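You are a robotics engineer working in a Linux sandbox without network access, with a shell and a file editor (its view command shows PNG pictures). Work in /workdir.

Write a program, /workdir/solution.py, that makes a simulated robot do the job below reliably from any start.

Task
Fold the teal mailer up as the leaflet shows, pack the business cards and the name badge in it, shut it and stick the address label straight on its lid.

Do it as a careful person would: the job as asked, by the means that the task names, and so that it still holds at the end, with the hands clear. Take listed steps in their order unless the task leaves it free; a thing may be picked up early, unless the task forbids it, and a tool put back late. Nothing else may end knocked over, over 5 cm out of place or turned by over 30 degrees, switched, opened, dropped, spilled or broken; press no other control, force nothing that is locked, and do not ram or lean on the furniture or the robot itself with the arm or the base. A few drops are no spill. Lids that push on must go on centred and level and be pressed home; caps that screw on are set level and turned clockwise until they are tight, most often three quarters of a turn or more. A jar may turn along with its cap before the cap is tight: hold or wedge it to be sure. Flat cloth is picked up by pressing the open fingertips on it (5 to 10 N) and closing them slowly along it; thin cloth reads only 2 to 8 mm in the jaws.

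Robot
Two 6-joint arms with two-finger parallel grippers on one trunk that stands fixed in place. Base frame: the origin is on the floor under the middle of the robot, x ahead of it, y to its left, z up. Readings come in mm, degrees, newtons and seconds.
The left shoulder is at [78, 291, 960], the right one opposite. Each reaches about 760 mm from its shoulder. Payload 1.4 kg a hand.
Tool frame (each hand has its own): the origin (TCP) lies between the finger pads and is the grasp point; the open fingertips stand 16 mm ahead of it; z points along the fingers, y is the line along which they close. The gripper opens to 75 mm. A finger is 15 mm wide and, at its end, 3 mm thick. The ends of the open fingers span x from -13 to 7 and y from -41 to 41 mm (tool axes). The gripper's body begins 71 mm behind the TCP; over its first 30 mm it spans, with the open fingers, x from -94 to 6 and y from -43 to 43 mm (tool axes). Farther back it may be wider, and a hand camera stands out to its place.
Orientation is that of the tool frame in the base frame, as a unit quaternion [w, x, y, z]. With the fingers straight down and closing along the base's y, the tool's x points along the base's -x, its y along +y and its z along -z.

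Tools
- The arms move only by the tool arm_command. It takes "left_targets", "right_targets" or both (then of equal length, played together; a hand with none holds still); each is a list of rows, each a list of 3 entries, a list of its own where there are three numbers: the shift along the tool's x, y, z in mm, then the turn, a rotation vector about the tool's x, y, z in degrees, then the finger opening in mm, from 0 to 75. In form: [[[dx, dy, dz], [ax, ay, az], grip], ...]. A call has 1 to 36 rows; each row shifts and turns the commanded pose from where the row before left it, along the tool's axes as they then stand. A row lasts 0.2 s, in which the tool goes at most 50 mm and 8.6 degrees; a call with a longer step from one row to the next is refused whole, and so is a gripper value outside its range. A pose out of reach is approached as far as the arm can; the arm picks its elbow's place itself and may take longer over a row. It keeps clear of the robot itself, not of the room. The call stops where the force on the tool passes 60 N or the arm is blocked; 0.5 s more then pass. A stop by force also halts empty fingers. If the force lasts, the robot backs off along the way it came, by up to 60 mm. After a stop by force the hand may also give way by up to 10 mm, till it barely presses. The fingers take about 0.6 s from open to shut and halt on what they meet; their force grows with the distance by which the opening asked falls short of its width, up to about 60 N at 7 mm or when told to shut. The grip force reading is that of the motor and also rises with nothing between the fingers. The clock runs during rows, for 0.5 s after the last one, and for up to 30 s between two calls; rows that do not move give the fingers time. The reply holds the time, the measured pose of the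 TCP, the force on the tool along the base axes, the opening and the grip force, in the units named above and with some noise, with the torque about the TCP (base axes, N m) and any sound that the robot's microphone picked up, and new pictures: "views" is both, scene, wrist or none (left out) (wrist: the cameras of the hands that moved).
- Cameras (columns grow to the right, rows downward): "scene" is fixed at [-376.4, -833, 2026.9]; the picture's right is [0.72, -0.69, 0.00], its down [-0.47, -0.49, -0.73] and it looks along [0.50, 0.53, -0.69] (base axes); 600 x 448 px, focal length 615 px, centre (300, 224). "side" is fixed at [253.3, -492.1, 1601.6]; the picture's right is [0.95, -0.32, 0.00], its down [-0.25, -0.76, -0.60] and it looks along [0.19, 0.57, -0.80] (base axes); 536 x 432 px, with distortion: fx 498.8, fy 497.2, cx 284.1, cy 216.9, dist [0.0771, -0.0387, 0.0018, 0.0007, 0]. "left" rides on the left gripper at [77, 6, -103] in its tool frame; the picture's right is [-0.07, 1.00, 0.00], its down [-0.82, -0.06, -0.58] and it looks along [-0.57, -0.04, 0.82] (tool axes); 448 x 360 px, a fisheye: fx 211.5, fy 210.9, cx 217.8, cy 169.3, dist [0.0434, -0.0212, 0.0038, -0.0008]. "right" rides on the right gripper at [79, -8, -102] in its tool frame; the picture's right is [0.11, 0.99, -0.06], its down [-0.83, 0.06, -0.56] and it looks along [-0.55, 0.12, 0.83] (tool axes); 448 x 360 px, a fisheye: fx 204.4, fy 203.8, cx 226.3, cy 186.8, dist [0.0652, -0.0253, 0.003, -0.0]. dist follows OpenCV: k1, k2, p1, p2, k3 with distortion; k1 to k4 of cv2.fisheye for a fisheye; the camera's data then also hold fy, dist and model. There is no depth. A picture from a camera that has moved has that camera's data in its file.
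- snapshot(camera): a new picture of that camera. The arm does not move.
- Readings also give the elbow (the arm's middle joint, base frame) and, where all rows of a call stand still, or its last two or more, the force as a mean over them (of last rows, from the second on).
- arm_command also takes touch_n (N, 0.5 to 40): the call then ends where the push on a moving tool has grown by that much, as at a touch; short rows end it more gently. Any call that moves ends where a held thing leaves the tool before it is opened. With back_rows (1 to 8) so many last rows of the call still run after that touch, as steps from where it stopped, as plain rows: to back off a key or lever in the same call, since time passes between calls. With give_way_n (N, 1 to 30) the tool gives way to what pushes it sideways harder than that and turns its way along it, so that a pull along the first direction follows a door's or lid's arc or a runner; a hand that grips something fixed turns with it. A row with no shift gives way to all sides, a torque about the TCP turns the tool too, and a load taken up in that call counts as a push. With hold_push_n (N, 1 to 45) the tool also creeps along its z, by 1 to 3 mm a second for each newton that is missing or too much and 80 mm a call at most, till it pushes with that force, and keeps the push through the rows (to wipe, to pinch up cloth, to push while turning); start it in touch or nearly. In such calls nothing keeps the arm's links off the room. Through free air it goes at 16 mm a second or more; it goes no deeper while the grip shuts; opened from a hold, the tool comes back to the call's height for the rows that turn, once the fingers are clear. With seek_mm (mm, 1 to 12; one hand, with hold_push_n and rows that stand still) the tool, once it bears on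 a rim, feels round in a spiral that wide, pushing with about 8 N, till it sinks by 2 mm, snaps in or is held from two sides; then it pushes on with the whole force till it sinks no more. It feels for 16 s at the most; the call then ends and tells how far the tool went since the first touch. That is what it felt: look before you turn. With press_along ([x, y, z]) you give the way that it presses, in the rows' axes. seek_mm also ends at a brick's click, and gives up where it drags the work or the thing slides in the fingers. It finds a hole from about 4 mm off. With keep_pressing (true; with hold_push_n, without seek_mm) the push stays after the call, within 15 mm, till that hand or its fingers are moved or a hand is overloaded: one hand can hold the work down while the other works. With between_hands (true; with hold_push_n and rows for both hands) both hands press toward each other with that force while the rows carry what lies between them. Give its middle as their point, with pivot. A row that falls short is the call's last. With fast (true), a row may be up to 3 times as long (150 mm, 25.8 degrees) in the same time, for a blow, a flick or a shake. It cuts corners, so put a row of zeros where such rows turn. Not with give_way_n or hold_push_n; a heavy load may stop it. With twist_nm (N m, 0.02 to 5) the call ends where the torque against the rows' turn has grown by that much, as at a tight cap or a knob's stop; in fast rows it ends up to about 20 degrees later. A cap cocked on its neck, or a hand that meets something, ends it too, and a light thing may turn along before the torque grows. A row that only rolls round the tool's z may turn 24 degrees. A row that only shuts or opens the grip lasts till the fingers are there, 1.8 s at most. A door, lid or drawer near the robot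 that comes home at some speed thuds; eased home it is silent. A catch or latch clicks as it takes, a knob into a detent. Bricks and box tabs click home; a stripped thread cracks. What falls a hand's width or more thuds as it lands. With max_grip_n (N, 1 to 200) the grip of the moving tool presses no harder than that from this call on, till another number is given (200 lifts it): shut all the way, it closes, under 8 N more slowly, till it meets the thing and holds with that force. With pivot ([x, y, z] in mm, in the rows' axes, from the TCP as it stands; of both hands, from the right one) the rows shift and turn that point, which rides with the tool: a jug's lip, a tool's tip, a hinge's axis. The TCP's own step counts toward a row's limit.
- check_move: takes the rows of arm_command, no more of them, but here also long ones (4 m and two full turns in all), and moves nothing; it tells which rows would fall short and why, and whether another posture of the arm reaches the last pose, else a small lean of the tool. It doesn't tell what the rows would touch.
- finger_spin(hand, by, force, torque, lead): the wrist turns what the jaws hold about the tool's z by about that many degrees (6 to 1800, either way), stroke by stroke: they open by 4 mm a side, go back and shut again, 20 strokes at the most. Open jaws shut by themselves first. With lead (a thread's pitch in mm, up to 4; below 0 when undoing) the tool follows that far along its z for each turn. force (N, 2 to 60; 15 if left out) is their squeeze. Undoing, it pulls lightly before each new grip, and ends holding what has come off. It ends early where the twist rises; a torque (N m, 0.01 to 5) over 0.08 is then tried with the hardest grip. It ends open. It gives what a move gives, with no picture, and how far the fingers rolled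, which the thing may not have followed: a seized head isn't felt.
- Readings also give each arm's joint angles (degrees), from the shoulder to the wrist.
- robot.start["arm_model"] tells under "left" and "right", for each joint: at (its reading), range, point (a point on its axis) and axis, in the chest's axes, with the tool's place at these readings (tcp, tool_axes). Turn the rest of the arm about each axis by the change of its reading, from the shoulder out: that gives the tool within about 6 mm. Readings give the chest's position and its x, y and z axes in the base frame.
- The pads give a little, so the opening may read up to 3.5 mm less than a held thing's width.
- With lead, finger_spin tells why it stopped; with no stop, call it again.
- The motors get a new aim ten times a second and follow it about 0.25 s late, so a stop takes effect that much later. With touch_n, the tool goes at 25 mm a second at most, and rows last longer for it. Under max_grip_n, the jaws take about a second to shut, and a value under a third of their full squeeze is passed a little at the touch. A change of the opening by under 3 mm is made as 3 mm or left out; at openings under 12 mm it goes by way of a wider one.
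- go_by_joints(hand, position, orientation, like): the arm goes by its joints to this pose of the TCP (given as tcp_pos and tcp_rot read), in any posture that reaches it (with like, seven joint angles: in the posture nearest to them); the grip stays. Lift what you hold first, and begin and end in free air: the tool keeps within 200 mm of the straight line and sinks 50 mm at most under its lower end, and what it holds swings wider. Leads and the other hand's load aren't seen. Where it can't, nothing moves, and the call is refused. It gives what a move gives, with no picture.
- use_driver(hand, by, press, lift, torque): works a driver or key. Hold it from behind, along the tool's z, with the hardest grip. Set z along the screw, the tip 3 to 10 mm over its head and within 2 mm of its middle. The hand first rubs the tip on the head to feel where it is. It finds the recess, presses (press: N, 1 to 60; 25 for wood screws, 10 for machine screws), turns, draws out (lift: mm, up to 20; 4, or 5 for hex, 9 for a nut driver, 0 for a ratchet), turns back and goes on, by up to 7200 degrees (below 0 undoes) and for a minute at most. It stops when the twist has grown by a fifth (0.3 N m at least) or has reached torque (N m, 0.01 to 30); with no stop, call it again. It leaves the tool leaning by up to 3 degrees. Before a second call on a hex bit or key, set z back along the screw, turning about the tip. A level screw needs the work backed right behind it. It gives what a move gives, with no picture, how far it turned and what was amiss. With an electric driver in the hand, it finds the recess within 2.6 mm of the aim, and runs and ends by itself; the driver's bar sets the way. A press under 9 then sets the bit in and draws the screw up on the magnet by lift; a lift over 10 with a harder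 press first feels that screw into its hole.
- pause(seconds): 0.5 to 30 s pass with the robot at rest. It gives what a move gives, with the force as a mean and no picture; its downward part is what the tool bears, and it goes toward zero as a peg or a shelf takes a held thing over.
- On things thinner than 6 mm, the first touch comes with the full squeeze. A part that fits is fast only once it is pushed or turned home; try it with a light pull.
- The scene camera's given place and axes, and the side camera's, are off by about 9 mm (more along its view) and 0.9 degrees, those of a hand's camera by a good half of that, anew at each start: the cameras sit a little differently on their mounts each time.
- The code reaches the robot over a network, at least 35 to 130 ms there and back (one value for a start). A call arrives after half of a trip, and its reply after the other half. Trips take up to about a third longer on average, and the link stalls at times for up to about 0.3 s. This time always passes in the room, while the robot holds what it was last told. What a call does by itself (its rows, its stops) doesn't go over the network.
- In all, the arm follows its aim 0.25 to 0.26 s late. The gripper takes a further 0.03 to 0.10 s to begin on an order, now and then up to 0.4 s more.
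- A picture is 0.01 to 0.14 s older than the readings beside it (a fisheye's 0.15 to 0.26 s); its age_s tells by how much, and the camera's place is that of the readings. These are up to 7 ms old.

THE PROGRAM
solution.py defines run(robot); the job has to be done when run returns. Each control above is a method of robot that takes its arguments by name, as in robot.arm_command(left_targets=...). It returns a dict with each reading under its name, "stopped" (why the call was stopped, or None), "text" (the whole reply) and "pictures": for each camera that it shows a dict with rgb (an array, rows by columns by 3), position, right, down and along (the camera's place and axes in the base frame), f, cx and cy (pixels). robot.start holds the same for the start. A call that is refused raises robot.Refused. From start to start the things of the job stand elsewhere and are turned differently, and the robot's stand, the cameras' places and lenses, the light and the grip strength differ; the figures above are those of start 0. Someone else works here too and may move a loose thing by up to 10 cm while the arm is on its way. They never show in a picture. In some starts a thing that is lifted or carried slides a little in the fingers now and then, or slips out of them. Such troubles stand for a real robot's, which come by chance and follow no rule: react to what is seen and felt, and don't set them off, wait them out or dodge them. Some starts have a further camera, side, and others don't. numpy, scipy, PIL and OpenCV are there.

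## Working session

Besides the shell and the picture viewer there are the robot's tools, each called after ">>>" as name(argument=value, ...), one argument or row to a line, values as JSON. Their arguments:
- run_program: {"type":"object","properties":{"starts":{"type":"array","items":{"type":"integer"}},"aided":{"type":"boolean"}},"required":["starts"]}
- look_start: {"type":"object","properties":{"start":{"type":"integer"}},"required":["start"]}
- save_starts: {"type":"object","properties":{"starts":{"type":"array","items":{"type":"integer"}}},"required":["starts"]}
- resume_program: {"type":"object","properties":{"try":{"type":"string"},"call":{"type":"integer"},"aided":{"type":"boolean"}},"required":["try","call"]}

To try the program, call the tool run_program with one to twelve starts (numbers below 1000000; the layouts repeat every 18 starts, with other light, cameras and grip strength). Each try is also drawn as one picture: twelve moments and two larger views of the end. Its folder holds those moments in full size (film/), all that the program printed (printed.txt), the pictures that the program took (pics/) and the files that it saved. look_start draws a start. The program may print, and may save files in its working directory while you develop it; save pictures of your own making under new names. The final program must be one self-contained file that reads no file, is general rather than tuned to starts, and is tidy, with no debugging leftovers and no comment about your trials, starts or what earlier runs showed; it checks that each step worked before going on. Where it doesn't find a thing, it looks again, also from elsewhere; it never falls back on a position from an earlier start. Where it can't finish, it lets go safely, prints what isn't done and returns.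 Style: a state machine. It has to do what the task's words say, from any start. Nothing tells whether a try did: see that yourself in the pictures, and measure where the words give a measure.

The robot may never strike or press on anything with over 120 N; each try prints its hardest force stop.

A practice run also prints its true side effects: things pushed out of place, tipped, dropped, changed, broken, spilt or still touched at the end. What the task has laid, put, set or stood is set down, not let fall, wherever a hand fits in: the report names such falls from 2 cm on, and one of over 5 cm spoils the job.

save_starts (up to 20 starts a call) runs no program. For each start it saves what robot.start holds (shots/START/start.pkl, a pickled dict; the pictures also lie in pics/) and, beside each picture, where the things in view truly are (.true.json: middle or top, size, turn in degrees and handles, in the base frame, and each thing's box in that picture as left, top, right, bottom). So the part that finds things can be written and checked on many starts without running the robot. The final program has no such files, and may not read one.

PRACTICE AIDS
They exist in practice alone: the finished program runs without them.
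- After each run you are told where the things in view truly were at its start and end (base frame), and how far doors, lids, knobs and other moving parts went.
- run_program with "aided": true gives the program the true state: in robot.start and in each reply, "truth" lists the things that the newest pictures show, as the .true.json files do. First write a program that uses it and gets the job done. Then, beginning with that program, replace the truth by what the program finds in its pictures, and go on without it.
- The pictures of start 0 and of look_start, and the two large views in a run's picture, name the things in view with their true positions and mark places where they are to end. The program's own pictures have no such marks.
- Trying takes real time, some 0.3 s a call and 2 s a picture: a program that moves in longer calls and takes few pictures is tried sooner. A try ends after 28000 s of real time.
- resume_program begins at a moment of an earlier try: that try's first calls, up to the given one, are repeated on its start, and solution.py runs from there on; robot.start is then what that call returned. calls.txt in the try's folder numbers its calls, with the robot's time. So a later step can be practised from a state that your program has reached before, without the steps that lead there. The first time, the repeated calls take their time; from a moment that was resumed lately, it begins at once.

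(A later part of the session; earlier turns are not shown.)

```bash
cd /workdir/s; cat 60_motion.py 80_job.py dev.py mock.py off.py
```

```text
# -------------------------------------------------------------------------------------- moving

Way = namedtuple('Way', 'pose grip force speed', defaults=(0.0, (0, 0, 0), 12.0))
Way.__doc__ = """A waypoint: fingertip pose, opening, force to exert, and mm a row on the way there."""
ROW_SHIFT, ROW_TURN, CALL_ROWS = 48.0, 8.3, 36


class Arm:
    """One arm: what it was told, what it reads, and how its readings differ from the truth."""

    def __init__(self, hand, reply):
        self.hand = hand
        self.errors = ERROR_MEAN.copy()
        self.white = white_of(reply['pictures'][hand]['rgb'])
        self.read(reply)
        self.aim = Way(self.pose, WIDE_OPEN)
        self.restart()

    def read(self, reply):
        w, x, y, z = reply[self.hand + '_tcp_rot']
        self.reading = (shift(*reply[self.hand + '_tcp_pos']) @ spin(np.degrees(Rotation.from_quat([x, y, z, w]).as_rotvec()))
                        @ shift(0, 0, TIP_BEYOND_TCP))
        self.joints = joints_for(self.hand, self.reading)[0]
        self.width = reply[self.hand + '_gripper_width']

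    def restart(self):
        """Takes the measured pose as the commanded one, as the robot does after a stop."""
        self.command, self.wanted, self.lead = self.reading, self.joints, np.zeros(6)
        self.aim = Way(self.pose, self.aim.grip)

    @property
    def pose(self):
        return true_tip_pose(self.hand, self.joints, self.errors)

    def joints_to_reach(self, poses):
        """The motor angles at which the fingertips truly are at these poses."""
        joints = joints_for(self.hand, poses)[0]
        for _ in range(3):
            nominal = tip_pose(self.hand, joints) @ inv(true_tip_pose(self.hand, joints, self.errors)) @ poses
            joints = joints_for(self.hand, nominal)[0]
        return joints

    def view(self, picture):
        view = View(picture, self.white)
        view.hand, view.joints, view.reading = self.hand, self.joints, self.reading
        self.correct(view)
        return view

    def correct(self, view):
        view.pose = true_camera_pose(self.hand, view.joints, view.told_pose, self.errors)

    def spheres(self):
        return body_spheres(self.hand, joints_for(self.hand, self.pose)[0], self.width, upper_arm=True)

    def commands(self, ways):
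        """Poses to command for these row-sized steps, led ahead for friction and for the force."""
        joints = self.joints_to_reach(np.array([way.pose for way in ways]))
        frames = link_frames(self.hand, joints)
        torques = joint_torques(self.hand, frames, place(frames[:, 6]), [way.force for way in ways])
        led = joints + torques / JOINT_STIFFNESS
        for row, wanted in zip(led, joints):
            change = wanted - self.wanted
            self.lead = self.lead + np.clip(np.sign(change) * JOINT_DRAG - self.lead, -np.abs(change), np.abs(change))
            self.wanted = wanted
            row += self.lead
        self.aim = ways[-1]
        return tip_pose(self.hand, np.clip(led, JOINT_LOW + 0.7, JOINT_HIGH - 0.7))

    def row_toward(self, pose, grip):
        """One row that goes as far toward a commanded pose as a row may, and whether it arrives."""
        tcp = shift(0, 0, -TIP_BEYOND_TCP)
        step = inv(self.command @ tcp) @ pose @ tcp
        offset, rotvec = place(step), rotvec_of(step)
        excess = max(1.0, norm(offset) / ROW_SHIFT, norm(rotvec) / ROW_TURN)
        self.command = self.command @ tcp @ shift(*offset / excess) @ spin(rotvec / excess) @ inv(tcp)
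        return [(offset / excess).tolist(), (rotvec / excess).tolist(), float(np.clip(grip, 0, WIDE_OPEN))], excess == 1


def in_rows(starts, plans):
    """Cuts the hands' waypoints into steps of one row each, in step with each other."""
    steps = {hand: [] for hand in plans}
    last = dict(starts)
    for ways in zip(*plans.values()):
        legs = [(last[hand], way) for hand, way in zip(plans, ways)]
        count = 1
        for a, b in legs:
            distance, angle = apart(a.pose, b.pose)
            count = max(count, distance / b.speed, angle / min(7.5, 0.6 * b.speed), norm(np.subtract(a.force, b.force)) / 3)
        fractions = np.linspace(0, 1, int(np.ceil(count - 1e-6)) + 1)[1:]
        for hand, (a, b) in zip(plans, legs):
            steps[hand] += [Way(pose, b.grip, a.force + part * np.subtract(b.force, a.force))
                            for pose, part in zip(blend(a.pose, b.pose, fractions), fractions)]
            last[hand] = b
    return steps


class Hands:
    """Both arms, moved in true fingertip poses and kept clear of what the bench model holds."""

    def __init__(self, robot, bench):
        self.robot, self.bench = robot, bench
        self.arms = {hand: Arm(hand, robot.start) for hand in HANDS}
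        self.random = np.random.default_rng(0)
        self.clicks = 0

    def __getitem__(self, hand):
        return self.arms[hand]

    def take(self, reply):
        for arm in self.arms.values():
            if arm.hand + '_tcp_pos' in reply:
                arm.read(reply)
        self.clicks += str(reply.get('heard', '')).count('click')
        return reply

    def look(self, hand):
        return self[hand].view(self.take(self.robot.snapshot(camera=hand))['pictures'][hand])

    def wait(self, seconds):
        self.take(self.robot.pause(seconds=seconds))

    def play(self, steps):
        """Sends row-sized steps in one call; tells how many of them were done."""
        commands = {hand: self[hand].commands(ways) for hand, ways in steps.items()}
        rows, origins = {hand: [] for hand in steps}, []
        done = 0
        while done < len(next(iter(steps.values()))) and len(origins) < CALL_ROWS:
            arrived = True
            for hand, ways in steps.items():
                row, there = self[hand].row_toward(commands[hand][done], ways[done].grip)
                rows[hand].append(row)
                arrived &= there
            origins.append(done)
            done += arrived
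        reply = self.take(self.robot.arm_command(**{hand + '_targets': rows[hand] for hand in rows}))
        short = [hand for hand in steps if any(key.startswith(hand) and 'reach' in key for key in reply)]
        if not reply['stopped'] and not short:
            return done
        for hand in steps if reply['stopped'] else short:
            self[hand].restart()
        if 'left the tool' not in str(reply['stopped']):
            raise Setback(reply['stopped'] or 'a pose was out of reach')
        row = [int(word) for word in reply['stopped'].split() if word.isdigit()] + [1]
        return origins[min(row[0], len(origins)) - 1] + 1

    def together(self, plans):
        """Moves the hands through their waypoints, of which each has equally many."""
        steps = in_rows({hand: self[hand].aim for hand in plans}, plans)
        while any(steps.values()):
            done = self.play({hand: ways[:CALL_ROWS] for hand, ways in steps.items()})
            steps = {hand: ways[done:] for hand, ways in steps.items()}

    def follow(self, hand, ways):
        self.together({hand: ways})

    def settle(self, hand, tolerance=1.5):
        """Leads the command on, in free air, till the hand has really arrived."""
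        arm = self[hand]
        for _ in range(2):
            if apart(arm.pose, arm.aim.pose)[0] < tolerance:
                return
            arm.lead = np.clip(arm.lead + 0.8 * (arm.wanted - arm.joints), -1.5, 1.5)
            self.follow(hand, [arm.aim])

    def grip(self, hand, opening):
        """Opens or shuts the fingers and gives them time."""
        self.follow(hand, [self[hand].aim._replace(grip=opening)] * 3)

    def clearance(self, hand, joints, grip):
        """The least gap between an arm at these angles and anything else."""
        spheres = body_spheres(hand, joints, grip)
        return np.minimum(self.bench.clearance(*spheres), sphere_gap(spheres, self[OTHER[hand]].spheres()))

    def route(self, hand, goal, grip, margin):
        """A clear way through joint space to a pose, as a list of joint angles, or None."""
        ends = np.array([self[hand].aim.pose, goal])
        count = 260
        vias = blend(*ends, np.clip(self.random.uniform(-0.3, 1.3, count), 0, 1))
        vias[:, :3, 3] += (self.random.normal([-20, -30 * SIDE[hand], 70], 70, (count, 3))
                           * self.random.uniform(0.2, 1.6, (count, 1)))
        backed = [pose for d in (25, 60, 110) for end in ends for pose in (shift(0, 0, d) @ end, end @ shift(0, 0, -d))]
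        nodes, reach = joints_for(hand, np.concatenate([ends, backed, vias]))
        gaps = self.clearance(hand, nodes, grip)

        def is_clear(joints):
            away = norm(place(tip_pose(hand, joints))[:, None] - place(ends), axis=-1)
            return self.clearance(hand, joints, grip) > np.minimum((gaps[:2] - 3 + 0.2 * away).min(1), margin)

        nodes = nodes[(is_clear(nodes) & (reach > 7)) | (np.arange(len(nodes)) < 2)]
        tips = place(tip_pose(hand, nodes))
        lengths = norm(tips[:, None] - tips, axis=-1) + 2 * np.abs(nodes[:, None] - nodes).max(-1)
        costs, checked = lengths + 60, set()
        for _ in range(500):
            total, before = csgraph.dijkstra(costs, indices=0, return_predecessors=True)
            if np.isinf(total[1]):
                break
            chain = [1]
            while chain[0]:
                chain.insert(0, before[chain[0]])
            for a, b in zip(chain, chain[1:]):
                if (a, b) not in checked and not is_clear(np.linspace(nodes[a], nodes[b], int(lengths[a, b] / 14) + 3)).all():
                    costs[a, b] = costs[b, a] = np.inf
                    costs[:, [node for node in (a, b) if node > 1]] += 12
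                    break
                checked.add((a, b))
            else:
                return nodes[chain]
        return None

    def go(self, hand, pose, grip=None, speed=36.0):
        """Takes a hand through free air to a pose."""
        grip = self[hand].aim.grip if grip is None else grip
        if joints_for(hand, pose)[1] < -3:
            raise Setback('a pose is out of reach')
        for margin in (22, 12, 6):
            route = self.route(hand, pose, grip, margin)
            if route is not None:
                break
        else:
            raise Setback('there is no clear way')
        poses = tip_pose(hand, np.vstack([np.linspace(a, b, 120) for a, b in zip(route, route[1:])]))
        steps = inv(poses[:-1]) @ poses[1:]
        effort = np.r_[0, np.cumsum(np.maximum(norm(place(steps), axis=1) / speed, norm(rotvec_of(steps), axis=1) / 7.2))]
        paces = np.r_[0.35, 0.7, np.ones(int(effort[-1])), 0.6, 0.3, 0.1]
        marks = np.searchsorted(effort, np.cumsum(paces)[:-1] / paces.sum() * effort[-1])
        self.follow(hand, [Way(step, grip, speed=ROW_SHIFT) for step in list(poses[marks]) + [pose]])


def lookout(hand, x, y, height):
    out = np.array([x - SHOULDER[hand][X], y - SHOULDER[hand][Y], 0])
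    return shift(x, y, height) @ facing(-UP + unit(out) * (norm(out) - 220) / 400, -out)


def calibration_poses(hands, view, blank, count):
    """Varied poses over the blank from which a hand's camera sees most of it."""
    hand, random, tries = view.hand, hands.random, 5000
    tips = random.uniform([300, -170, 70], [560, 170, 230], (tries, 3)) + [0, place(blank)[Y] / 2 - 60 * SIDE[hand], place(blank)[Z]]
    poses = (shift(*tips.T) @ turn(X, SIDE[hand] * random.uniform(-15, 65, tries))
             @ turn(Y, 180 - random.uniform(-15, 55, tries)) @ turn(Z, random.uniform(-180, 180, tries)))
    joints, margin = joints_for(hand, poses)
    outline = carry(blank, EDGE_POINTS[::12])
    pixels = view.project(carry(inv(poses @ inv(view.reading) @ view.told_pose), outline), np.eye(4))
    offsets = pixels - [view.lens['cx'], view.lens['cy']]
    seen = ((norm(offsets, axis=-1) < 0.95 * view.lens['f']) & (pixels[..., 1] > 5) & (offsets[..., 1] < 25)).mean(1)
    good = np.flatnonzero((margin > 8) & (seen > 0.5))
    good = good[hands.clearance(hand, joints[good], WIDE_OPEN) > 25]
    scaled = joints[good] / [15, 15, 25, 35, 25, 50]
    chosen = [0]
    while len(chosen) < min(count, len(good)):
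        chosen.append(norm(scaled[:, None] - scaled[chosen], axis=-1).min(1).argmax())
    left, tour, at = list(good[chosen]), [], hands[hand].joints
    while left:
        tour.append(left.pop(np.abs(joints[left] - at).max(1).argmin()))
        at = joints[tour[-1]]
    return poses[tour]


class Job:
    def __init__(self, robot):
        self.bench = Bench()
        self.hands = Hands(robot, self.bench)

    def park(self, hand):
        self.hands.go(hand, lookout(hand, 300, -380 * SIDE[hand], 1020), WIDE_OPEN)

    def run(self):
        hands, bench = self.hands, self.bench
        for hand in sorted(HANDS, key=lambda hand: SIDE[hand] * place(hands[hand].pose)[Y]):
            self.park(hand)
        for hand in HANDS:
            views = []
            for x, y in ((330, 480), (430, 300), (400, 100), (300, 30), (300, 200)):
                hands.go(hand, lookout(hand, x, -y * SIDE[hand], 1000))
                views.append(hands.look(hand))
            (share, blank), view = max(((find_blank(view, bench.height), view) for view in views), key=lambda f: f[0][0])
            blank = view.pose @ inv(sight_blank(view, blank).camera)
            bench.height = place(blank)[Z]
            bench.set_clutter(np.where(norm(GRID - place(blank)[:2], axis=-1) < 120, 20, np.where(GRID[..., X] > 650, 400, 80)))
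            print(share, place(blank), yaw_of(blank))
            for pose in calibration_poses(hands, view, blank, 30):
                hands.go(hand, pose)
                views.append(hands.look(hand))
            self.park(hand)


def run(robot):
    Job(robot).run()


# ---- DEV
import pickle, time, traceback, zlib, base64, io, builtins
np.set_printoptions(precision=1, suppress=True, linewidth=200)
def print(*a, end='\n'): open('out.txt', 'a').write(' '.join(('%.1f' % x if isinstance(x, (float, np.floating)) else str(x)) for x in a) + end)
class Tap:
    def __init__(s, r): s.r = r; s.start = r.start; s.Refused = r.Refused; s.n = 0; s.log = []; s.T = {}; s.age = {}; s.note('start', {}, r.start)
    def note(s, name, k, r):
        for t in r.get('truth', []): s.T[t['name']] = t; s.age[t['name']] = s.n
        s.t = r.get('time_s', 0)
        j = globals().get('JOB')
        s.log.append((s.n, name, k, {a: ({c: {u: v for u, v in p.items() if u != 'rgb'} for c, p in b.items()} if a == 'pictures' else b) for a, b in r.items() if a != 'text'},
                      j and {h: (j.hands[h].command, j.hands[h].wanted, j.hands[h].aim.pose, j.hands[h].aim.force) for h in HANDS}))
        ex = [f'{a}: {r[a]}' for a in r if a not in s.start and not any(w in a for w in ('allow', 'mean', 'truth', 'taken'))]
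        if ex: print('   !#%d' % s.n, *ex)
    def __getattr__(s, name):
        def call(**k):
            r = getattr(s.r, name)(**k); s.n += 1; s.note(name, k, r); return r
        return call
class _P(pickle.Pickler):
    def persistent_id(s, o):
        if isinstance(o, Tap): return 'TAP'
        if isinstance(o, type) and o.__name__ in globals() and o.__module__ == Job.__module__: return o.__name__
class _U(pickle.Unpickler):
    def persistent_load(s, n): return globals()[n]
def dump_job(j):
    d = j.bench.distances; j.bench.distances = None; f = io.BytesIO(); _P(f).dump(j); j.bench.distances = d; return zlib.compress(f.getvalue())
def load_job(b):
    j = _U(io.BytesIO(zlib.decompress(b))).load(); j.bench.set_clutter(j.bench.clutter); return j
RESUME = []
def run(robot):
    global TAP, JOB
    TAP = Tap(robot); t0 = time.time()
    try:
        if robot.start['time_s'] > 1:
            t, TAP.n, b = min(RESUME, key=lambda e: abs(e[0] - robot.start['time_s'])); JOB = load_job(base64.b64decode(b))
        else: JOB = Job(TAP)
        JOB.run()
    except SystemExit: pass
    except Exception: print(traceback.format_exc())
    print('real %.0f cpu %.0f' % (time.time() - t0, time.process_time()))
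    pickle.dump(TAP.log, open('log.pkl', 'wb'))
# kinematic mock: perfect arms, pictures rendered as a flat teal blank
import sys,os;sys.path[:0]=['/workdir','/workdir/w'];sys.dont_write_bytecode=True
import solution as S;from solution import *;from geo import load
os.makedirs('/tmp/dry',exist_ok=True);os.chdir('/tmp/dry');os.system('rm -f *')
class Mock:
    class Refused(Exception): pass
    def __init__(s,n):
        s.start,s.T=load(n);s.A={h:Arm(h,s.start) for h in HANDS};s.c={h:s.A[h].reading@shift(0,0,-16) for h in HANDS};s.g={h:75 for h in HANDS};s.t=0
        s.m={h:inv(s.c[h])@View(s.start['pictures'][h],1).pose for h in HANDS};m=s.T['teal mailer'];s.M=Mailer(shift(*m['centre'])@turn(Z,m['yaw']))
    def rep(s):
        r=dict(s.start,pictures={},time_s=s.t)
        for h in HANDS: q=Rotation.from_matrix(s.c[h][:3,:3]).as_quat();r[h+'_tcp_pos']=place(s.c[h]);r[h+'_tcp_rot']=np.roll(q,1);r[h+'_gripper_width']=s.g[h]
        return r
    def arm_command(s,**k):
        for h in HANDS:
            for d,w,g in k.get(h+'_targets',[]): assert norm(d)<50 and norm(w)<8.6;s.c[h]=s.c[h]@shift(*d)@spin(np.array(w));s.g[h]=g;s.t+=.2
        s.t+=.5;return s.rep()
    def pause(s,seconds): s.t+=seconds;return s.rep()
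    def snapshot(s,camera):
        C=s.c[camera]@s.m[camera];p=dict(s.start['pictures'][camera],position=place(C),right=C[:3,0],along=C[:3,2]);m=View(p,1).silhouette(s.M)
        p['rgb']=np.where(m[...,None],[20,70,70],s.A[camera].white).astype(np.uint8);return dict(s.rep(),pictures={camera:p})
if __name__=='__main__':
    m=Mock(int(sys.argv[1]));S.run(m);os.system('cat out.txt');builtins.print(m.t,S.TAP.n,place(m.M.pose),yaw_of(m.M.pose))
# offline helpers: exec the modules, load a run's log as views
import glob,pickle,sys,os,time
exec(''.join(open(f).read() for f in sorted(glob.glob('/workdir/s/[0-9]*.py'))))
np.set_printoptions(precision=2,suppress=True,linewidth=200)
def rdir(run,s): return glob.glob(f'/workdir/runs/{run:03d}_start{s}')[0]
def starts(run): return sorted(int(d.split('start')[1]) for d in glob.glob(f'/workdir/runs/{run:03d}_start*'))
def getlog(run,s,pics=True):
    d=rdir(run,s);L=pickle.load(open(d+'/log.pkl','rb'))
    if pics:
        for c in('left','right','scene','side'):
            P=[e[3]['pictures'][c] for e in L if c in e[3].get('pictures',{})];F=sorted(glob.glob(f'{d}/pics/*_{c}.png'))
            for p,f in zip(P[::-1],F[::-1]): p['rgb']=cv2.imread(f)[...,::-1];p['file']=f
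    return L
def getviews(L,arms=None):
    arms=arms or {h:Arm(h,L[0][3]) for h in HANDS};V=[];T={}
    for n,name,k,r,_ in L:
        for t in r.get('truth',[]): T[t['name']]=t
        for h in HANDS:
            if h+'_tcp_pos' in r: arms[h].read(r)
            if name!='start' and h in r.get('pictures',{}): v=arms[h].view(r['pictures'][h]);v.n=n;v.T=dict(T);v.file=r['pictures'][h]['file'];V.append(v)
    return arms,V,T
CEN={'teal mailer':(0,0),'lid':(0,166.7),'tuck flap':(0,246.5),'back wall':(0,83.9),'front wall':(0,-83.9)}
for sd,sg in SIDE.items():
    for n,(x,y) in {'lid wing':(114.2,168.2),'back ear':(122.6,82.4),'front ear':(122.6,-82.4),'outer wall':(129.8,0),'wall top':(161.2,0),'inner wall':(192,0)}.items(): CEN[sd+' '+n]=(sg*x,y)
def flatpose(T):
    A,B=map(np.array,zip(*[(CEN[n],t['centre']) for t in T.values() for n in [t['name'].replace('teal mailer ','')] if n in CEN]))
    R=turn(Z,np.degrees(np.angle((((B-B.mean(0))[:,:2]@[1,1j])*((A-A.mean(0))@[1,1j]).conj()).sum())))
    return shift(*B.mean(0))@R@shift(*-A.mean(0),0)
def tile(ims,cols,name='/workdir/w/a.png'):
    ims=[(np.clip(i,0,1)*255).astype(np.uint8) if i.dtype!=np.uint8 else i for i in ims];ims=[np.dstack([i]*3) if i.ndim==2 else i for i in ims]
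    h=max(i.shape[0] for i in ims)+2;w=max(i.shape[1] for i in ims)+2;W=np.zeros((h*-(-len(ims)//cols),w*cols,3),np.uint8)
    for k,i in enumerate(ims): W[k//cols*h:k//cols*h+i.shape[0],k%cols*w:k%cols*w+i.shape[1]]=i
    cv2.imwrite(name,W[...,::-1])
```

```bash
cd /workdir/w; cat steps.txt; ls; ls ../runs | tail -60
```

```text
L,R='left','right'
def ears(b,h):
    s=-1 if h==L else 1
    Q=lambda a,c:b.O([-s*a,c,-1],[0,-1,0])
    z=12
    b.mv(h,((s*165,-90,80),Q(.8,.75),0),((s*138,-78,z),Q(.8,.75),0))
    b.mv(h,*[((s*x,y,z),Q(.8,c),0) for x,y,c in((137,-50,.75),(130,-32,.75),(115,-22,.7),(92,-18,.5),(70,-24,.35))],v=10,views='both')
    b.wait(8)
    b.mv(h,((s*92,-5,z),Q(.9,.35),0),((s*175,-5,z),Q(.9,.2),0),((s*185,20,z),Q(.9,.1),0),((s*175,85,z),None,0),((s*138,80,z),None,0),views='wrist')
    b.mv(h,*[((s*x,y,z),Q(.9,c),0) for x,y,c in((137,55,.1),(130,36,.1),(115,24,.6),(92,18,.8),(70,24,.9))],v=10,views='both')
    b.wait(8)
    b.mv(h,((s*92,0,z),Q(.9,.6),0),((s*175,0,z),Q(.9,.35),0),views='both')
def pinch(b,h):
    s=-1 if h==L else 1
    Q=b.O([-s*.75,0,-1],[s,0,0])
    b.mv(h,((s*100,-66,100),Q,36),((s*55,-64,34),Q,36),((s*55,-57,32),Q,0),(None,None,0),(None,None,0),(None,None,0,(0,0,-5)),views='both')
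def fork(b,s,phi,f=22):
    z=np.array([-s*sind(phi)*cosd(f),sind(f),-cosd(phi)*cosd(f)]);return b.O(z,[0,-1,0])
def side(b,h):
    s=-1 if h==L else 1
    b.mv(h,*[((s*(103+95*cosd(a)),0,95*sind(a)),fork(b,s,50),0) for a in(15,30,45,60,75,90)],v=12,views='both')
    for phi,g,z in((50,50,45),(25,50,45),(5,48,42),(0,38,28),(0,25,18),(0,0,18)):
        b.mv(h,((s*(104-g/2*cosd(phi)-(g==0)*6),0,z+g/2*sind(phi)),fork(b,s,phi),g),(None,None,g),(None,None,g),v=8,w=5,views='both')
def wallpose(b,s,a,roll=0,lift=0):
    A=rx(np.radians(90-a));Bq=ry(np.radians(roll))
    return Bq@(A@[s*55,0,32]+[0,-55,0])+[0,0,lift],b.MR@Bq@A@frame([-s*.75,0,-1],x=[s,0,0]),0
def raise_side(b,h):
    s=-1 if h==L else 1;o=R if h==L else L
    Q=b.O([-s*.3,1,-.8],[s,0,0])
    b.mv(h,((s*170,-90,60),Q,0),((s*150,-80,6),Q,0))
    b.mv(o,wallpose(b,-s,72),wallpose(b,-s,72,-s*7,32),v=10,views='both')
    b.mv(h,((s*150,-35,6),Q,0),v=15,views='both')
    b.mv(o,wallpose(b,-s,72),(None,None,0,(0,0,-5)),v=10,views='both');b.upd()
    for A in((20,35),(50,),(65,),(78,)): b.mv(h,*[((s*(103+48*cosd(a)),-35,48*sind(a)-8),Q,0) for a in A],v=8,views='both')
    b.mv(o,wallpose(b,-s,90)+((0,0,-5),),v=10,views='both');b.upd()
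    b.mv(h,((s*150,-50,20),Q,0),((s*190,-80,30),Q,0),((s*210,-60,40),fork(b,s,50),0),((s*200,0,45),fork(b,s,50),0),views='both')
def side(b,h):
    s=-1 if h==L else 1
    b.mv(h,*[((s*(103+95*cosd(a)),0,95*sind(a)),fork(b,s,50),0) for a in(45,60,75,90)],v=12,views='both')
    for phi,g,z in((50,50,45),(25,50,45),(5,48,42),(0,38,28),(0,25,18),(0,0,18)):
        b.mv(h,((s*(104-g/2*cosd(phi)-(g==0)*6),0,z+g/2*sind(phi)),fork(b,s,phi),g),(None,None,g),(None,None,g),v=8,w=5,views='both')
def sidepose(b,s,roll=0):
    Bq=ry(np.radians(s*roll));return Bq@[-s*2.5,-5,28]+[s*100.6,0,0],b.MR@Bq@b.MR.T@fork(b,s,0,25),0
def side(b,h):
    s=-1 if h==L else 1
    b.mv(h,*[((s*(103+95*cosd(a)),0,95*sind(a)),fork(b,s,p),0) for a,p in((45,60),(60,55),(75,50),(90,50))],v=12,views='both')
    for phi,g,z,f in((50,50,45,0),(25,50,45,0),(5,48,40,0),(0,38,26,0),(-5,25,22,0),(-8,0,22,5),(-8,0,22,5),(-14,0,22,10),(-20,0,22,15),(-4,0,22,3),(-2,7,24,0)):
        r=b.mv(h,((s*(102-g/2*cosd(phi)-(g==0)*4),0,z+g/2*sind(phi)),fork(b,s,phi),g,(0,0,-f)),*[(None,None,g,(0,0,-f))]*2,v=8,w=5,views='both')
        if (phi,g)==(-5,25): o=R if h==L else L;b.mv(o,(None,None,30),(None,None,30),(None,None,30),((-s*100,-30,90),None,30),((-s*170,-30,110),None,30))
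def lidpose(b,s,lam,t,r,x=55,lean=1.2):
    A=rx(np.radians(lam));T=rx(np.radians(lam+t))
    return np.array([s*x,58,57.7])+A@[0,0,108]+T@[0,0,r],b.MR@T@frame([-s*lean,0,-1],x=[s,0,0])
def wing(b,h):
    s=-1 if h==L else 1;o=R if h==L else L
    b.mv(o,lidpose(b,-s,-3,5,36,120)+(45,),lidpose(b,-s,-3,0,-14)+(45,),*[(None,None,0)]*3,(None,None,0,(0,0,-3)),views='both');b.upd()
    Q=lambda a:b.O([-s*cosd(a),sind(a),-.4],[0,-1,0]);P=lambda w,r=36:(s*(92.6+r*cosd(w)),61-r*sind(w),120)
    b.mv(h,((s*190,0,130),Q(17),0),((s*185,90,120),None,0),((s*125,90,120),None,0))
    for W in((0,25,50),(75,100),(125,148,165,182)): b.mv(h,*[(P(w),Q(17+max(0,w-40)*.4),0) for w in W],v=10,views='both')
    b.wait(15)
    b.mv(h,(P(120,45),None,0),(P(90,65),Q(40),0),((s*190,-20,150),Q(30),0),v=15,views='both')
    b.mv(o,*[(None,None,45)]*3,lidpose(b,-s,-3,5,36,120)+(45,),lidpose(b,-s,30,-30,70,190)+(45,))
def pack(b,n,x):
    t=b.T[n];c=np.array(t['centre']);sz=t['size'];u=rz(np.radians(t['yaw']+(90 if sz[1]>sz[0] else 0)))[:,0];u*=np.sign(u@[-1,-.5,0]);w=min(sz[:2])
    Q=frame(-u*tand(20)-[0,0,1],x=u);p=np.r_[c[:2],761]+u*4;g=min(75,w+20)
    b.go(right=[(p+[0,0,90]+u*30,Q,g),(p+[0,0,30],Q,g)]);b.go(right=[(p,Q,g),(p,Q,g)]+[(p,Q,w-5)]*3,v=10,views='wrist')
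    Q2=b.MR@rx(np.radians(8))@frame([-tand(20),0,-1],x=[1,0,0])
    b.go(right=[(p+[0,0,100]+u*30,Q,w-5),(b.P(200,-20,100),Q2,w-5),(b.P(x+4,-20,95),Q2,w-5)],views='both');b.upd()
    b.mv(R,((x+4,-8,60),Q2),((x+4,2,9),Q2),v=12,views='both')
    b.mv(R,*[(None,None,w+7)]*3,((x+14,-8,60),Q2),((x+30,-20,100),Q2),v=15,views='both');print(b.T[n]['centre'])
def fingers(b,lam,r,t,tilt,g):
    A=rx(np.radians(lam));T=rx(np.radians(lam+t));Q=rx(np.radians(tilt))
    return np.array([0,55,57.7])+A@[0,0,108]+T@[0,2,r]+Q@[0,g/2,0],b.MR@Q@frame([-.3,0,-1],x=[1,0,0]),g
def rear(b,lam,d,tilt,g):
    Q=rx(np.radians(tilt))
    return np.array([0,55,57.7])+rx(np.radians(lam))@[0,2,108-d]-Q@[0,g/2,0],b.MR@Q@frame([-.3,0,-1],x=[1,0,0]),g
def shut(b):
    p,Q,g=fingers(b,0,38,61,8,46)
    b.mv(R,(p+[130,-20,28],Q,g),(p+[0,0,22],Q,g),views='both');b.upd()
    for a in((0,38,61,5,46),(2,38,112,5,42),(20,38,115,15,38),(45,38,115,25,39),(58,38,115,30,41),(70,38,115,32,44)): b.mv(R,fingers(b,*a),v=8,w=4,views="wrist");b.snap(L)
    for a in((75,37,0,56),(92,37,0,56)): b.mv(R,rear(b,*a),v=8,w=4,views='both')
    b.mv(R,(None,None,None,(0,0,-6)),views='both')
    b.up(R,100,views="both");b.snap(L)
a.png
b.png
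body.py
c.png
cal0.py
dry.py
e.txt
fit0.pkl
fit0.py
geo.py
kin.py
lib0.py
lib1.py
ls.py
m.py
map.py
mk.sh
pre.txt
pre2.txt
steps.txt
t1.py
t10.py
t11.py
t12.py
t13.py
t2.py
t3.py
t4.py
t5.py
t6.py
t7.py
t8.py
t9.py
v.sh
002_start12
003_start12
003_start5
003_start9
004_start12
005_start12
006_start12
007_start12
008_start12
009_start9
010_start12
011_start12
012_start12
012_start5
012_start9
013_start12
014_start12
015_start12
016_start12
017_start12
018_start12
019_start12
020_start12
021_start12
022_start12
023_start12
024_start12
025_start12
026_start12
027_start12
028_start12
029_start12
030_start12
031_start12
032_start12
033_start12
034_start12
035_start12
036_start12
037_start12
038_start12
039_start12
040_start12
041_start12
042_start12
043_start12
044_start0
044_start13
044_start15
044_start17
044_start2
044_start3
044_start4
044_start8
044_start9
```

```bash
cd /workdir; cat w/lib1.py; for r in 016 022 023; do echo "=== $r"; sed -n '/^def main/,$p' runs/${r}_start12/solution.py | head -50; done
```

```text
HANDS=('left','right')
def grav(h,p,R,P,A):
    ms=[(1.47,(P[1]+P[2])/2,1),(0.98,(P[2]+P[3])/2,2),(.47,P[4]*.8+P[3]*.2-A[4]*(1 if h=='left' else -1)*-50,3),(.4,P[4],4),(.75,p-44*R[:,0]-95*R[:,2],5)]
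    return np.array([sum(-9.81e-3*m*(A[j][0]*(c[1]-P[j][1])-A[j][1]*(c[0]-P[j][0])) for m,c,k in ms if k>=j) for j in range(6)])
def err(h,q,x):
    p,R,P,A=fk(h,q,True);tau=grav(h,p,R,P,A);x=np.array(x)
    d=x[:6].copy();d[1:5]+=x[9:13]*tau[1:5];d[3:5]+=x[19:21]*np.tanh(tau[3:5]/.1);d=np.radians(d)
    t=np.radians([x[13],x[14],0])
    return (np.cross(A,p-P)*d[:,None]).sum(0)+np.cross(t,p-P[0])+x[6:9]+sum(x[15+j]*unit(P[j+1]-P[j]) for j in range(4)),d@A+t
def ori(h,p,tilt,side=0,roll=0):
    s=1 if h=='left' else -1
    return rz(np.arctan2(p[1]-300*s,p[0]-60))@ry(np.radians(180-tilt))@rx(np.radians(side))@rz(np.radians(roll))
SHORT=lambda n:''.join(w[0] for w in n.split()[2:])
KP=np.array([80,80,80,10,10,10.])
def push(h,p,R,F):
    if not np.any(F): return p,R
    q=ik(h,p,R)[0];_,_,P,A=fk(h,q,True);d=np.cross(A,p+16*R[:,2]-P)@F/1000/KP
    return fk(h,q+np.degrees(d))
class X:
    def __init__(s,robot,st):
        cmd=CMD
        s.r=robot;s.last=robot.start;s.st=st;s.log=LOG;s.T={}
        s.c={h:(np.array(s.last[h+'_tcp_pos'],float),q2R(s.last[h+'_tcp_rot'])) for h in HANDS}
        s.g={h:75. for h in HANDS}
        if isinstance(cmd,dict): s.c={h:(np.array(cmd[h][:3]),Rot.from_rotvec(cmd[h][3:6]).as_matrix()) for h in HANDS};s.g={h:cmd[h][6] for h in HANDS}
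        s.t={h:s.true(h,*s.c[h]) for h in HANDS};s.take(s.last);s.n=N0;s.F={h:np.zeros(3) for h in HANDS}
        if isinstance(cmd,bytes): s.c,s.t,s.F,s.g,s.T=pickle.loads(cmd)
    def take(s,r):
        s.seen=[t['name'] for t in r.get('truth',[])]
        for t in r.get('truth',[]): s.T[t['name']]=t
    def true(s,h,p,R):
        d,w=err(h,ik(h,p,R)[0],CAL[s.st,h]);return p+d,Rot.from_rotvec(w).as_matrix()@R
    def read(s,h,p,R):
        a,b=p,R
        for i in range(3):
            d,w=err(h,ik(h,a,b)[0],CAL[s.st,h]);a,b=p-d,Rot.from_rotvec(-w).as_matrix()@R
        return a,b
    def tip(s,h):
        p,R=s.true(h,np.array(s.last[h+'_tcp_pos']),q2R(s.last[h+'_tcp_rot']));return p+16*R[:,2]
    def go(s,v=30,w=8,views='none',tag='',**k):
        # waypoints: (tip position, R, grip)
        W={h:k.pop(h) for h in HANDS if h in k};W={h:(x if isinstance(x,list) else [x]) for h,x in W.items()}
        rows={h:[] for h in W};mg={h:99 for h in W}
        for i in range(max(map(len,W.values()))):
            T={};n=1
            for h in W:
                p,R,g,F=(tuple(W[h][min(i,len(W[h])-1)])+((0,0,0),))[:4];F0=s.F[h];s.F[h]=np.array(F,float);p0,R0=s.t[h];p0=p0+16*R0[:,2]
                R=R0 if R is None else R;p=p0 if p is None else np.array(p,float);rv=Rot.from_matrix(R0.T@R).as_rotvec()
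                if g is not None:s.g[h]=g
                T[h]=(p0,R0,p,rv,F0);n=max(n,int(np.ceil(np.linalg.norm(F-F0)/3)));s.t[h]=(p-16*R[:,2],R);n=max(n,int(np.ceil(np.linalg.norm(p-p0)/v)),int(np.ceil(np.degrees(np.linalg.norm(rv))/w)))
            for h,(p0,R0,p,rv,F0) in T.items():
                for j in range(1,n+1):
                    R=R0@Rot.from_rotvec(rv*j/n).as_matrix();a,b=s.read(h,p0+(p-p0)*j/n-16*R[:,2],R);a,b=push(h,a,b,F0+(s.F[h]-F0)*j/n);a0,b0=s.c[h];mg[h]=min(mg[h],ik(h,a,b)[1])
                    rows[h].append([(b0.T@(a-a0)).tolist(),np.degrees(Rot.from_matrix(b0.T@b).as_rotvec()).tolist(),float(s.g[h])]);s.c[h]=(a,b)
        N=len(rows[h])
        for i in range(0,N,36):
            s.last=r=s.r.arm_command(views=views if i+36>=N else 'none',**{h+'_targets':rows[h][i:i+36] for h in W},**k);s.n+=1
            if r['stopped']: break
        s.take(r);s.log.append((r,dict(s.c),dict(s.F)))
        gp=gap(*[spheres(h,qof(r,h),r[h+'_gripper_width']) for h in HANDS])
        print('#%d'%s.n,tag+('gap%.0f'%gp if gp<15 else ''),*['%s e%s F%s w%.1f%s'%(h[0],I(s.tip(h)-s.t[h][0]-16*s.t[h][1][:,2]),I(r[h+'_force']),r[h+'_gripper_width'],' MARGIN %.0f'%mg[h] if mg[h]<1 else '') for h in W],r['stopped'] or '',*[f'{k}: {r[k]}' for k in r if k not in s.r.start and 'allow' not in k and 'mean' not in k],end='' if views!='none' else '\n')
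        if views!='none': s.show()
        open('cmds.txt','a').write('%d %r\n'%(s.n,pickle.dumps((s.c,s.t,s.F,s.g,s.T))))
        if r['stopped'] or any('reach' in k for k in r): raise SystemExit
        return r
    def show(s):
        m=s.T['teal mailer'];print(' M',*map(int,m['centre']),int(m['yaw']),int(m['tilt']),' '.join('%s=%.0f'%(SHORT(n),s.T[n]['now']) for n in sorted(s.seen) if abs(s.T[n].get('now',0))>1.5))
    def snap(s,c):
        r=s.r.snapshot(camera=c);s.n+=1;s.take(r);s.show();return r
    def box(s):
        m=s.T['teal mailer'];c=np.array(m['centre']);R=rz(np.radians(m['yaw']));return (lambda x,y,z:c+R@[x,y,z]),R
def print(*a,end='\n'): open('out.txt','a').write(' '.join(map(str,a))+end)
LOG=[];I=lambda v:','.join('%d'%round(x) for x in v)
def which(robot):
    m=[t for t in robot.start['truth'] if t['name']=='teal mailer'][0]
    return {758:12,743:9,754:5}[round(m['centre'][2])]
def run(robot):
    try: main(robot)
    except SystemExit: print('ABORT')
    pickle.dump([({k:v for k,v in r.items() if k!='pictures'},c,F) for r,c,F in LOG],open('log.pkl','wb'))
sind=lambda a:np.sin(np.radians(a));cosd=lambda a:np.cos(np.radians(a));tand=lambda a:np.tan(np.radians(a))
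class Y(X):
    def __init__(s,*a): X.__init__(s,*a);s.upd()
    def upd(s): s.P,s.MR=s.box()
    def O(s,z,x=None,y=None): return s.MR@frame(z,x=x,y=y)
    def W(s,p,R=None,g=None,F=(0,0,0)): return (None if p is None else s.P(*p),R,g,s.MR@F)
    def mv(s,h,*w,**k): return s.go(**{h:[s.W(*x) for x in w]},**k)
    def loc(s,h): return s.MR.T@((s.t[h][0]+16*s.t[h][1][:,2] if type(s.r).__name__=="F" else s.tip(h))-s.P(0,0,0))
    def wait(s,t): s.r.pause(seconds=t);s.n+=1
    def ang(s,n): return s.T['teal mailer '+n]['now']
    def hold(s,h,p,R,g=50,f=14,z=80):
        s.mv(h,((p[0],p[1],z),R,g));s.mv(h,((p[0],p[1],6),R,g),((p[0],p[1],1),R,g),(None,None,g,(0,0,-f)),v=15)
    def up(s,h,z=80,g=None,d=(0,0),**k):
        p=s.loc(h);s.mv(h,(p,None,g),((p[0]+d[0],p[1]+d[1],z),None,g),v=15,**k)
=== 016
def main(robot):
    b=pre(robot);P,MR=b.box()
    go=lambda w,**k:b.go(left=w,**k)
    x=-50;D=25
    def pose(a,t,g,out=0,up=0):
        c,s=np.cos(np.radians(a)),np.sin(np.radians(a));z=np.array([0,np.sin(np.radians(t)),-np.cos(np.radians(t))]);n=np.array([0,-z[2],z[1]])
        return (P(*(np.array([x,-55-58*c-out,58*s+up])+D*z+n*g/2)),MR@frame(z,x=[-1,0,0]),g)
    go(pose(0,30,60,15,50));go([pose(0,30,60,15),pose(0,30,55,2)],v=8,views='wrist')
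    for g in(40,30,20,10,0): go(pose(60-np.degrees(np.arctan2(g,D)),30,g),v=5,views='both')
    a0=60
    for a in(60,75,90,105,120,135):
        r=go([pose(k,90-k,0) for k in np.linspace(a0,a,6)]+[pose(a,90-a,0)]*2,v=8,views='both');print('   T',r['left_torque'])
        p,R,_=pose(a,90-a,0);go([(p,R,75)]*6,views='wrist');a0=b.T['teal mailer front wall']['now']
        if a==105: robot.pause(seconds=30);b.snap('left')
        P,MR=b.box();p,R,_=pose(a0,90-a0,0);go([(p,R,75)]+[(p,R,0)]*4)
=== 022
def main(robot):
    b=Y(robot,12);L,R='left','right'
    Q=b.O([-.7,0,-1],[1,0,0]);b.t[R]=(b.P(40,45,2)-16*Q[:,2],Q);b.F[R]=np.array([0,0,-14.]);b.up(R)
    Rl=b.O([0,tand(10),-1],[-1,0,0])
    b.mv(L,((-50,-85,80),Rl,40),((-50,-68,75),Rl,40))
    Rr=b.O([-.7,.5,-.6],[0,-1,0])
    b.mv(R,((125,250,60),Rr,0))
    b.mv(L,((-50,-60,28),Rl,40),*[(None,None,0)]*4,v=15)
    b.mv(L,((-50,-60,70),b.MR@ry(np.radians(-10))@b.MR.T@Rl,0),v=10,views='both')
    b.mv(R,((125,250,5),Rr,0),((60,250,5),Rr,0),v=15,views='both')
    b.mv(L,((-50,-60,28),Rl,0),v=10,views='both')
    b.mv(L,*[(None,None,30)]*3,((-50,-68,80),Rl,30),v=15,views='both');b.upd()
    b.hold(L,(-50,0),b.O([.6,0,-1],[-1,0,0]))
    arc=lambda a,r=190:((60,55+r*cosd(a)+8*sind(a),r*sind(a)-20*max(cosd(a),0)),Rr,0)
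    a0=8
    for a in(20,40,65,90):
        b.mv(R,*[arc(k) for k in np.linspace(a0,a,4)],v=15,views='both');a0=a
    b.mv(R,*[arc(k) for k in np.linspace(a0,30,4)],v=15,views='both')
=== 023
def main(robot):
    b=Y(robot,12);L,R='left','right'
    b.up(L,70,d=(-20,0));b.hold(L,(-190,10),b.O([.6,.3,-1],y=[0,1,0]),z=70) if 0 else b.hold(L,(-195,10),b.O([.8,0,-1],[-1,0,0]),z=70)
    Rr=b.O([-.7,.5,-.6],[0,-1,0]);Rr2=b.O([-.7,.1,-.6],[0,-1,0])
    arc=lambda a,r=185:((60,55+r*cosd(a)+8*sind(a),r*sind(a)-20*max(cosd(a),0)),Rr if a<70 else Rr2,0)
    a0=30
    for a in(90,125,150):
        b.mv(R,*[arc(k) for k in np.linspace(a0,a,5)],v=25,views='both');a0=a
    b.wait(30);b.wait(30)
    b.mv(R,*[arc(k) for k in np.linspace(a0,55,7)],v=20,views='both')
    b.mv(R,((170,190,170),Rr,0),((210,0,150),Rr,0))
    b.hold(R,(120,0),b.O([-.8,0,-1],[1,0,0]),z=30)
    b.up(L,80,0)
    Rl=b.O([.3,.3,-1],[0,-1,0])
    b.mv(L,((-140,-85,80),Rl,0),((-140,-80,12),Rl,0))
    ear=lambda a,k,r=38:((-98-r*cosd(a),k*(55-r*sind(a)),12),Rl,0)
    a0=-30
    for a in(45,90,135):
        b.mv(L,*[ear(k,-1) for k in np.linspace(a0,a,4)],v=12,views='both');a0=a
    b.mv(L,((-170,0,20),Rl,0),views='both')
```

View /workdir/start0/pics/000_scene.png

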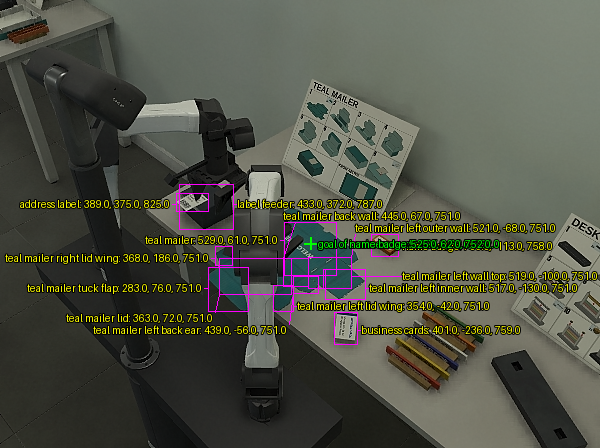

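View /workdir/runs/043_start12/film.png

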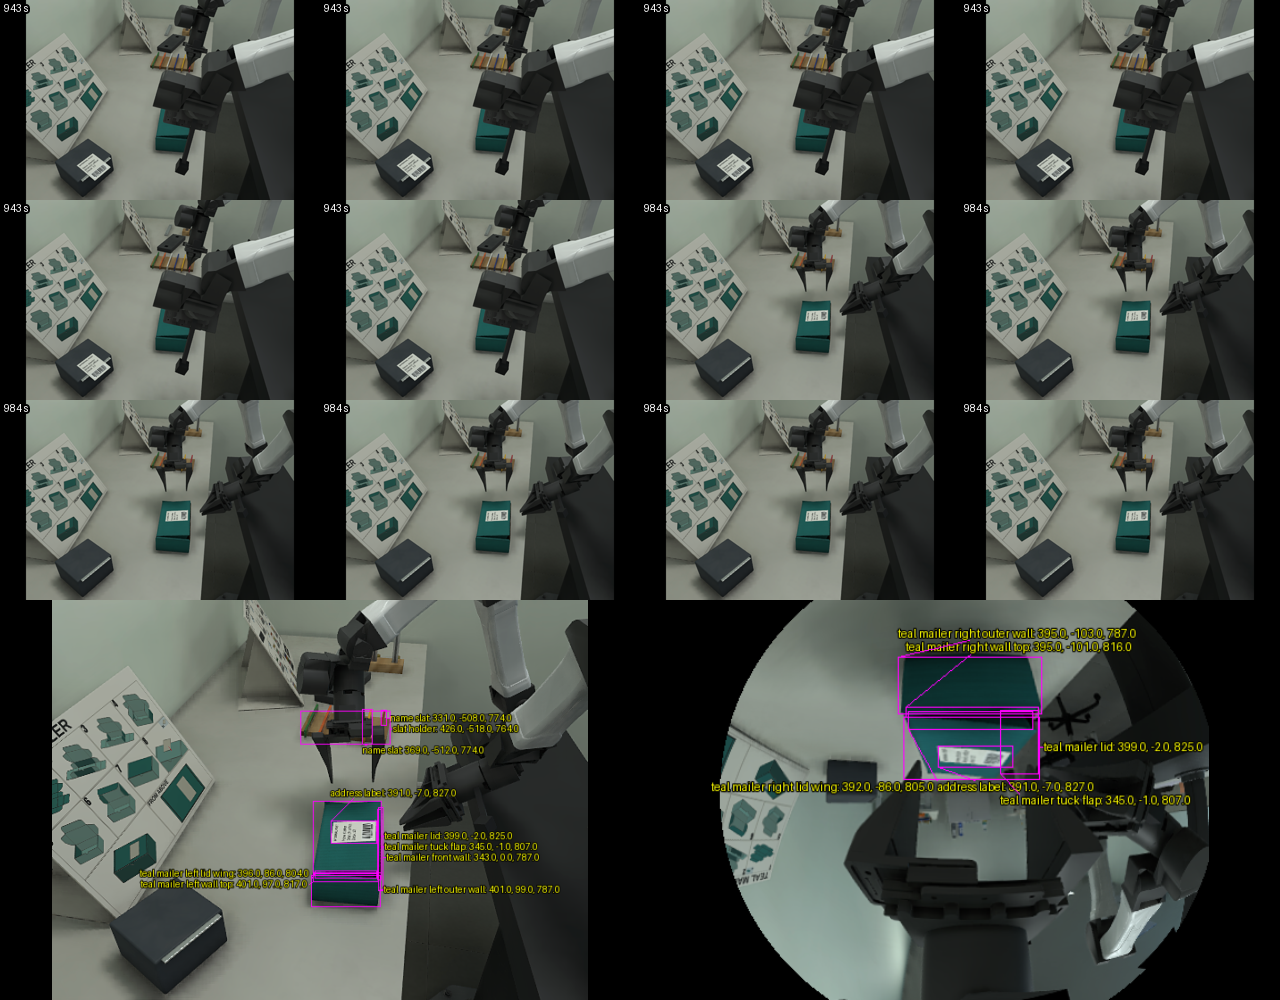

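```bash
cd /workdir; for r in 033 035 036 038 039 040 042 043; do echo "=== $r"; sed -n '/^def main/,$p' runs/${r}_start12/solution.py | cut -c1-260 | head -32; done
```

```text
=== 033
def main(robot):
    b=Y(robot,12);s=1
    for phi,g,f in((-5,0,10),(-12,0,15),(-20,0,15),(-5,0,5),(-2,7,5),(-2,12,0),(0,40,0)):
        b.mv(R,((s*98,0,24),fork(b,s,phi),g,(0,0,-f)),(None,None,g,(0,0,-f)),(None,None,g,(0,0,-f)),v=8,w=5,views='both')
=== 035
def main(robot):
    b=Y(robot,12);s=-1
    for phi,g,z,f in((0,0,24,3),(-8,0,24,10),(-14,0,24,12),(-2,0,24,3),(-2,40,24,0)):
        b.mv(L,((s*98,0,z),fork(b,s,phi),g,(0,0,-f)),*[(None,None,g,(0,0,-f))]*2,v=8,w=5,views='wrist')
    b.mv(L,((-100,-30,90),None,40),((-190,-30,120),fork(b,s,30),0),views='both');b.upd()
    wing(b,L);wing(b,R)
    b.mv(L,lidpose(b,s,-3,0,65,100)+(45,),lidpose(b,s,-3,0,16,35)+(45,),*[(None,None,0)]*3,(None,None,0,(0,0,-3)),views='both');b.upd()
    for lam,t in((-10,30),(-20,60),(-25,90),(-25,110)): b.mv(L,lidpose(b,s,lam,t,16,35)+(0,(0,0,-3)),w=5,views='both')
    b.wait(10)
    b.mv(L,lidpose(b,s,-15,70,16,35)+(0,),*[(None,None,40)]*3,lidpose(b,s,-15,70,65,100)+(40,),views='both')
=== 036
def main(robot):
    b=Y(robot,12);s=-1
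    b.mv(L,((-220,-30,170),None,0))
    c=np.array([395,0,758.]);b.MR=rz(-np.pi/2);b.P=lambda x,y,z:c+b.MR@[x,y,z]
    b.mv(R,lidpose(b,1,0,0,-12)+(0,),v=10)
    b.mv(R,*[(None,None,45)]*3,lidpose(b,-s,-3,5,36,120)+(45,),lidpose(b,-s,30,-30,70,190)+(45,),views='both');b.upd()
    wing(b,R)
    b.mv(L,lidpose(b,s,-3,0,65,100)+(45,),lidpose(b,s,-3,0,16,45)+(45,),*[(None,None,0)]*3,(None,None,0,(0,0,-3)),views='both');b.upd()
    for lam,t in((-10,30),(-20,60),(-25,90),(-25,110)): b.mv(L,lidpose(b,s,lam,t,16,45)+(0,(0,0,-3)),w=5,views='both')
    b.wait(10)
    b.mv(L,lidpose(b,s,-15,70,16,45)+(0,),*[(None,None,40)]*3,lidpose(b,s,-15,70,65,110)+(40,),views='both')
=== 038
def main(robot):
    b=Y(robot,12);s=-1
    b.mv(R,((240,-30,110),None,None))
    pack(b,'business cards',41)
    b.mv(R,((190,-30,110),None,45),((190,-20,200),None,45));b.upd()
    wing(b,L);wing(b,R)
    b.mv(L,lidpose(b,s,-3,0,65,100)+(45,),lidpose(b,s,-3,0,16,45)+(45,),*[(None,None,0)]*3,(None,None,0,(0,0,-3)),views='both');b.upd()
    for lam,t in((-6,30),(-12,60),(-20,90),(-24,110)): b.mv(L,lidpose(b,s,lam,t,16,45)+(0,(0,0,-3)),w=5,views='both')
    b.wait(15)
    b.mv(L,lidpose(b,s,-3,62,16,45)+(0,),*[(None,None,20)]*3,lidpose(b,s,-3,62,80,50)+(20,),views='both')
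    b.mv(L,((-220,-30,200),fork(b,-1,30),0))
=== 039
def main(robot):
    b=Y(robot,12);shut(b)
=== 040
def main(robot):
    b=Y(robot,12);s=-1
    wing(b,L);wing(b,R)
    lp=lambda lam,t,r,x:lidpose(b,s,lam,t,r,x,1.)
    b.mv(L,lp(-3,0,70,80)+(45,),lp(-3,0,16,15)+(45,),*[(None,None,0)]*3,(None,None,0,(0,0,-3)),views='both');b.upd()
    for lam,t in((-6,30),(-12,60),(-20,90),(-24,110)): b.mv(L,lp(lam,t,16,15)+(0,(0,0,-3)),w=5,views='both')
    b.wait(15)
    b.mv(L,lp(-3,62,16,15)+(0,),*[(None,None,20)]*3,lp(-3,62,80,30)+(20,),views='both')
    b.mv(L,((-170,-60,220),None,75),((-170,-30,130),b.O([1.2,.2,-1],[-1,0,0]),75))
    shut(b)
=== 042
def main(robot):
    b=Y(robot,12)
    t=b.T['address label'];c=np.array(t['centre']);u=rz(np.radians(t['yaw']+90))[:,0];n=np.cross([0,0,1],u);Z=np.array([0,0,1.])
    def sh(): b.snap(R);print(b.T['address label'])
    Q=frame(u*cosd(30)-Z*sind(30),x=n)
    e=c-u*39
    b.go(left=[(e-u*50+Z*40,Q,30),(e-u*15+Z*8,Q,30)],right=[((430,-100,930),frame([.5,.8,-1],x=[-1,-.3,0]),75),((520,170,835),frame([.1,1,-.35],x=[-1,0,0]),75)],views='wrist')
    b.go(left=[(e+u*12+Z*0,Q,24)],views='wrist',v=10);sh()
    b.go(left=[(None,None,12),(None,None,0),(None,None,0),(None,None,0)],views='wrist');sh()
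    for d,z in((14,10),(18,25),(22,45),(22,80)):
        b.go(left=[(e+u*d+Z*z,Q,0)],views='wrist',v=5);sh()
=== 043
def main(robot):
    b=Y(robot,12)
    def sh(): b.snap(R);t=b.T['address label'];print(t['centre'],t['yaw'],t['tilt'],t['foot_top_z'])
    A=rx(np.radians(-10));P=lambda x,y,z:np.array([0,55,59.])+A@[x,y-55,z]
    Q=lambda a:b.MR@A@frame([0,cosd(a),-sind(a)],x=[-1,0,0])
    QR=b.O([-.9,-.1,-1],[1,0,0])
    b.mv(R,((-120,120,170),None,75),((130,20,130),QR,75))
    b.mv(L,(P(-100,-27,110),Q(30),0),(P(0,-27,55),Q(30),0));sh()
    for z,a in((36,30),(20,25),(6,22)): b.mv(L,(P(0,-27-(36-z)*.3,z),Q(a),0),v=6);sh()
    b.mv(R,(P(0,10,30),QR,0),(P(0,10,2),QR,0),(None,None,0,(0,0,-6)),v=15);sh()
    b.mv(L,(P(0,-36,9),None,12),(None,None,12),(None,None,12),views='wrist');sh()
    for y in(-45,-60,-90): b.mv(L,(P(0,y,9),None,12),v=5,views='wrist');sh()
    b.up(R,100);b.mv(R,((100,0,110),QR,75));sh()
```

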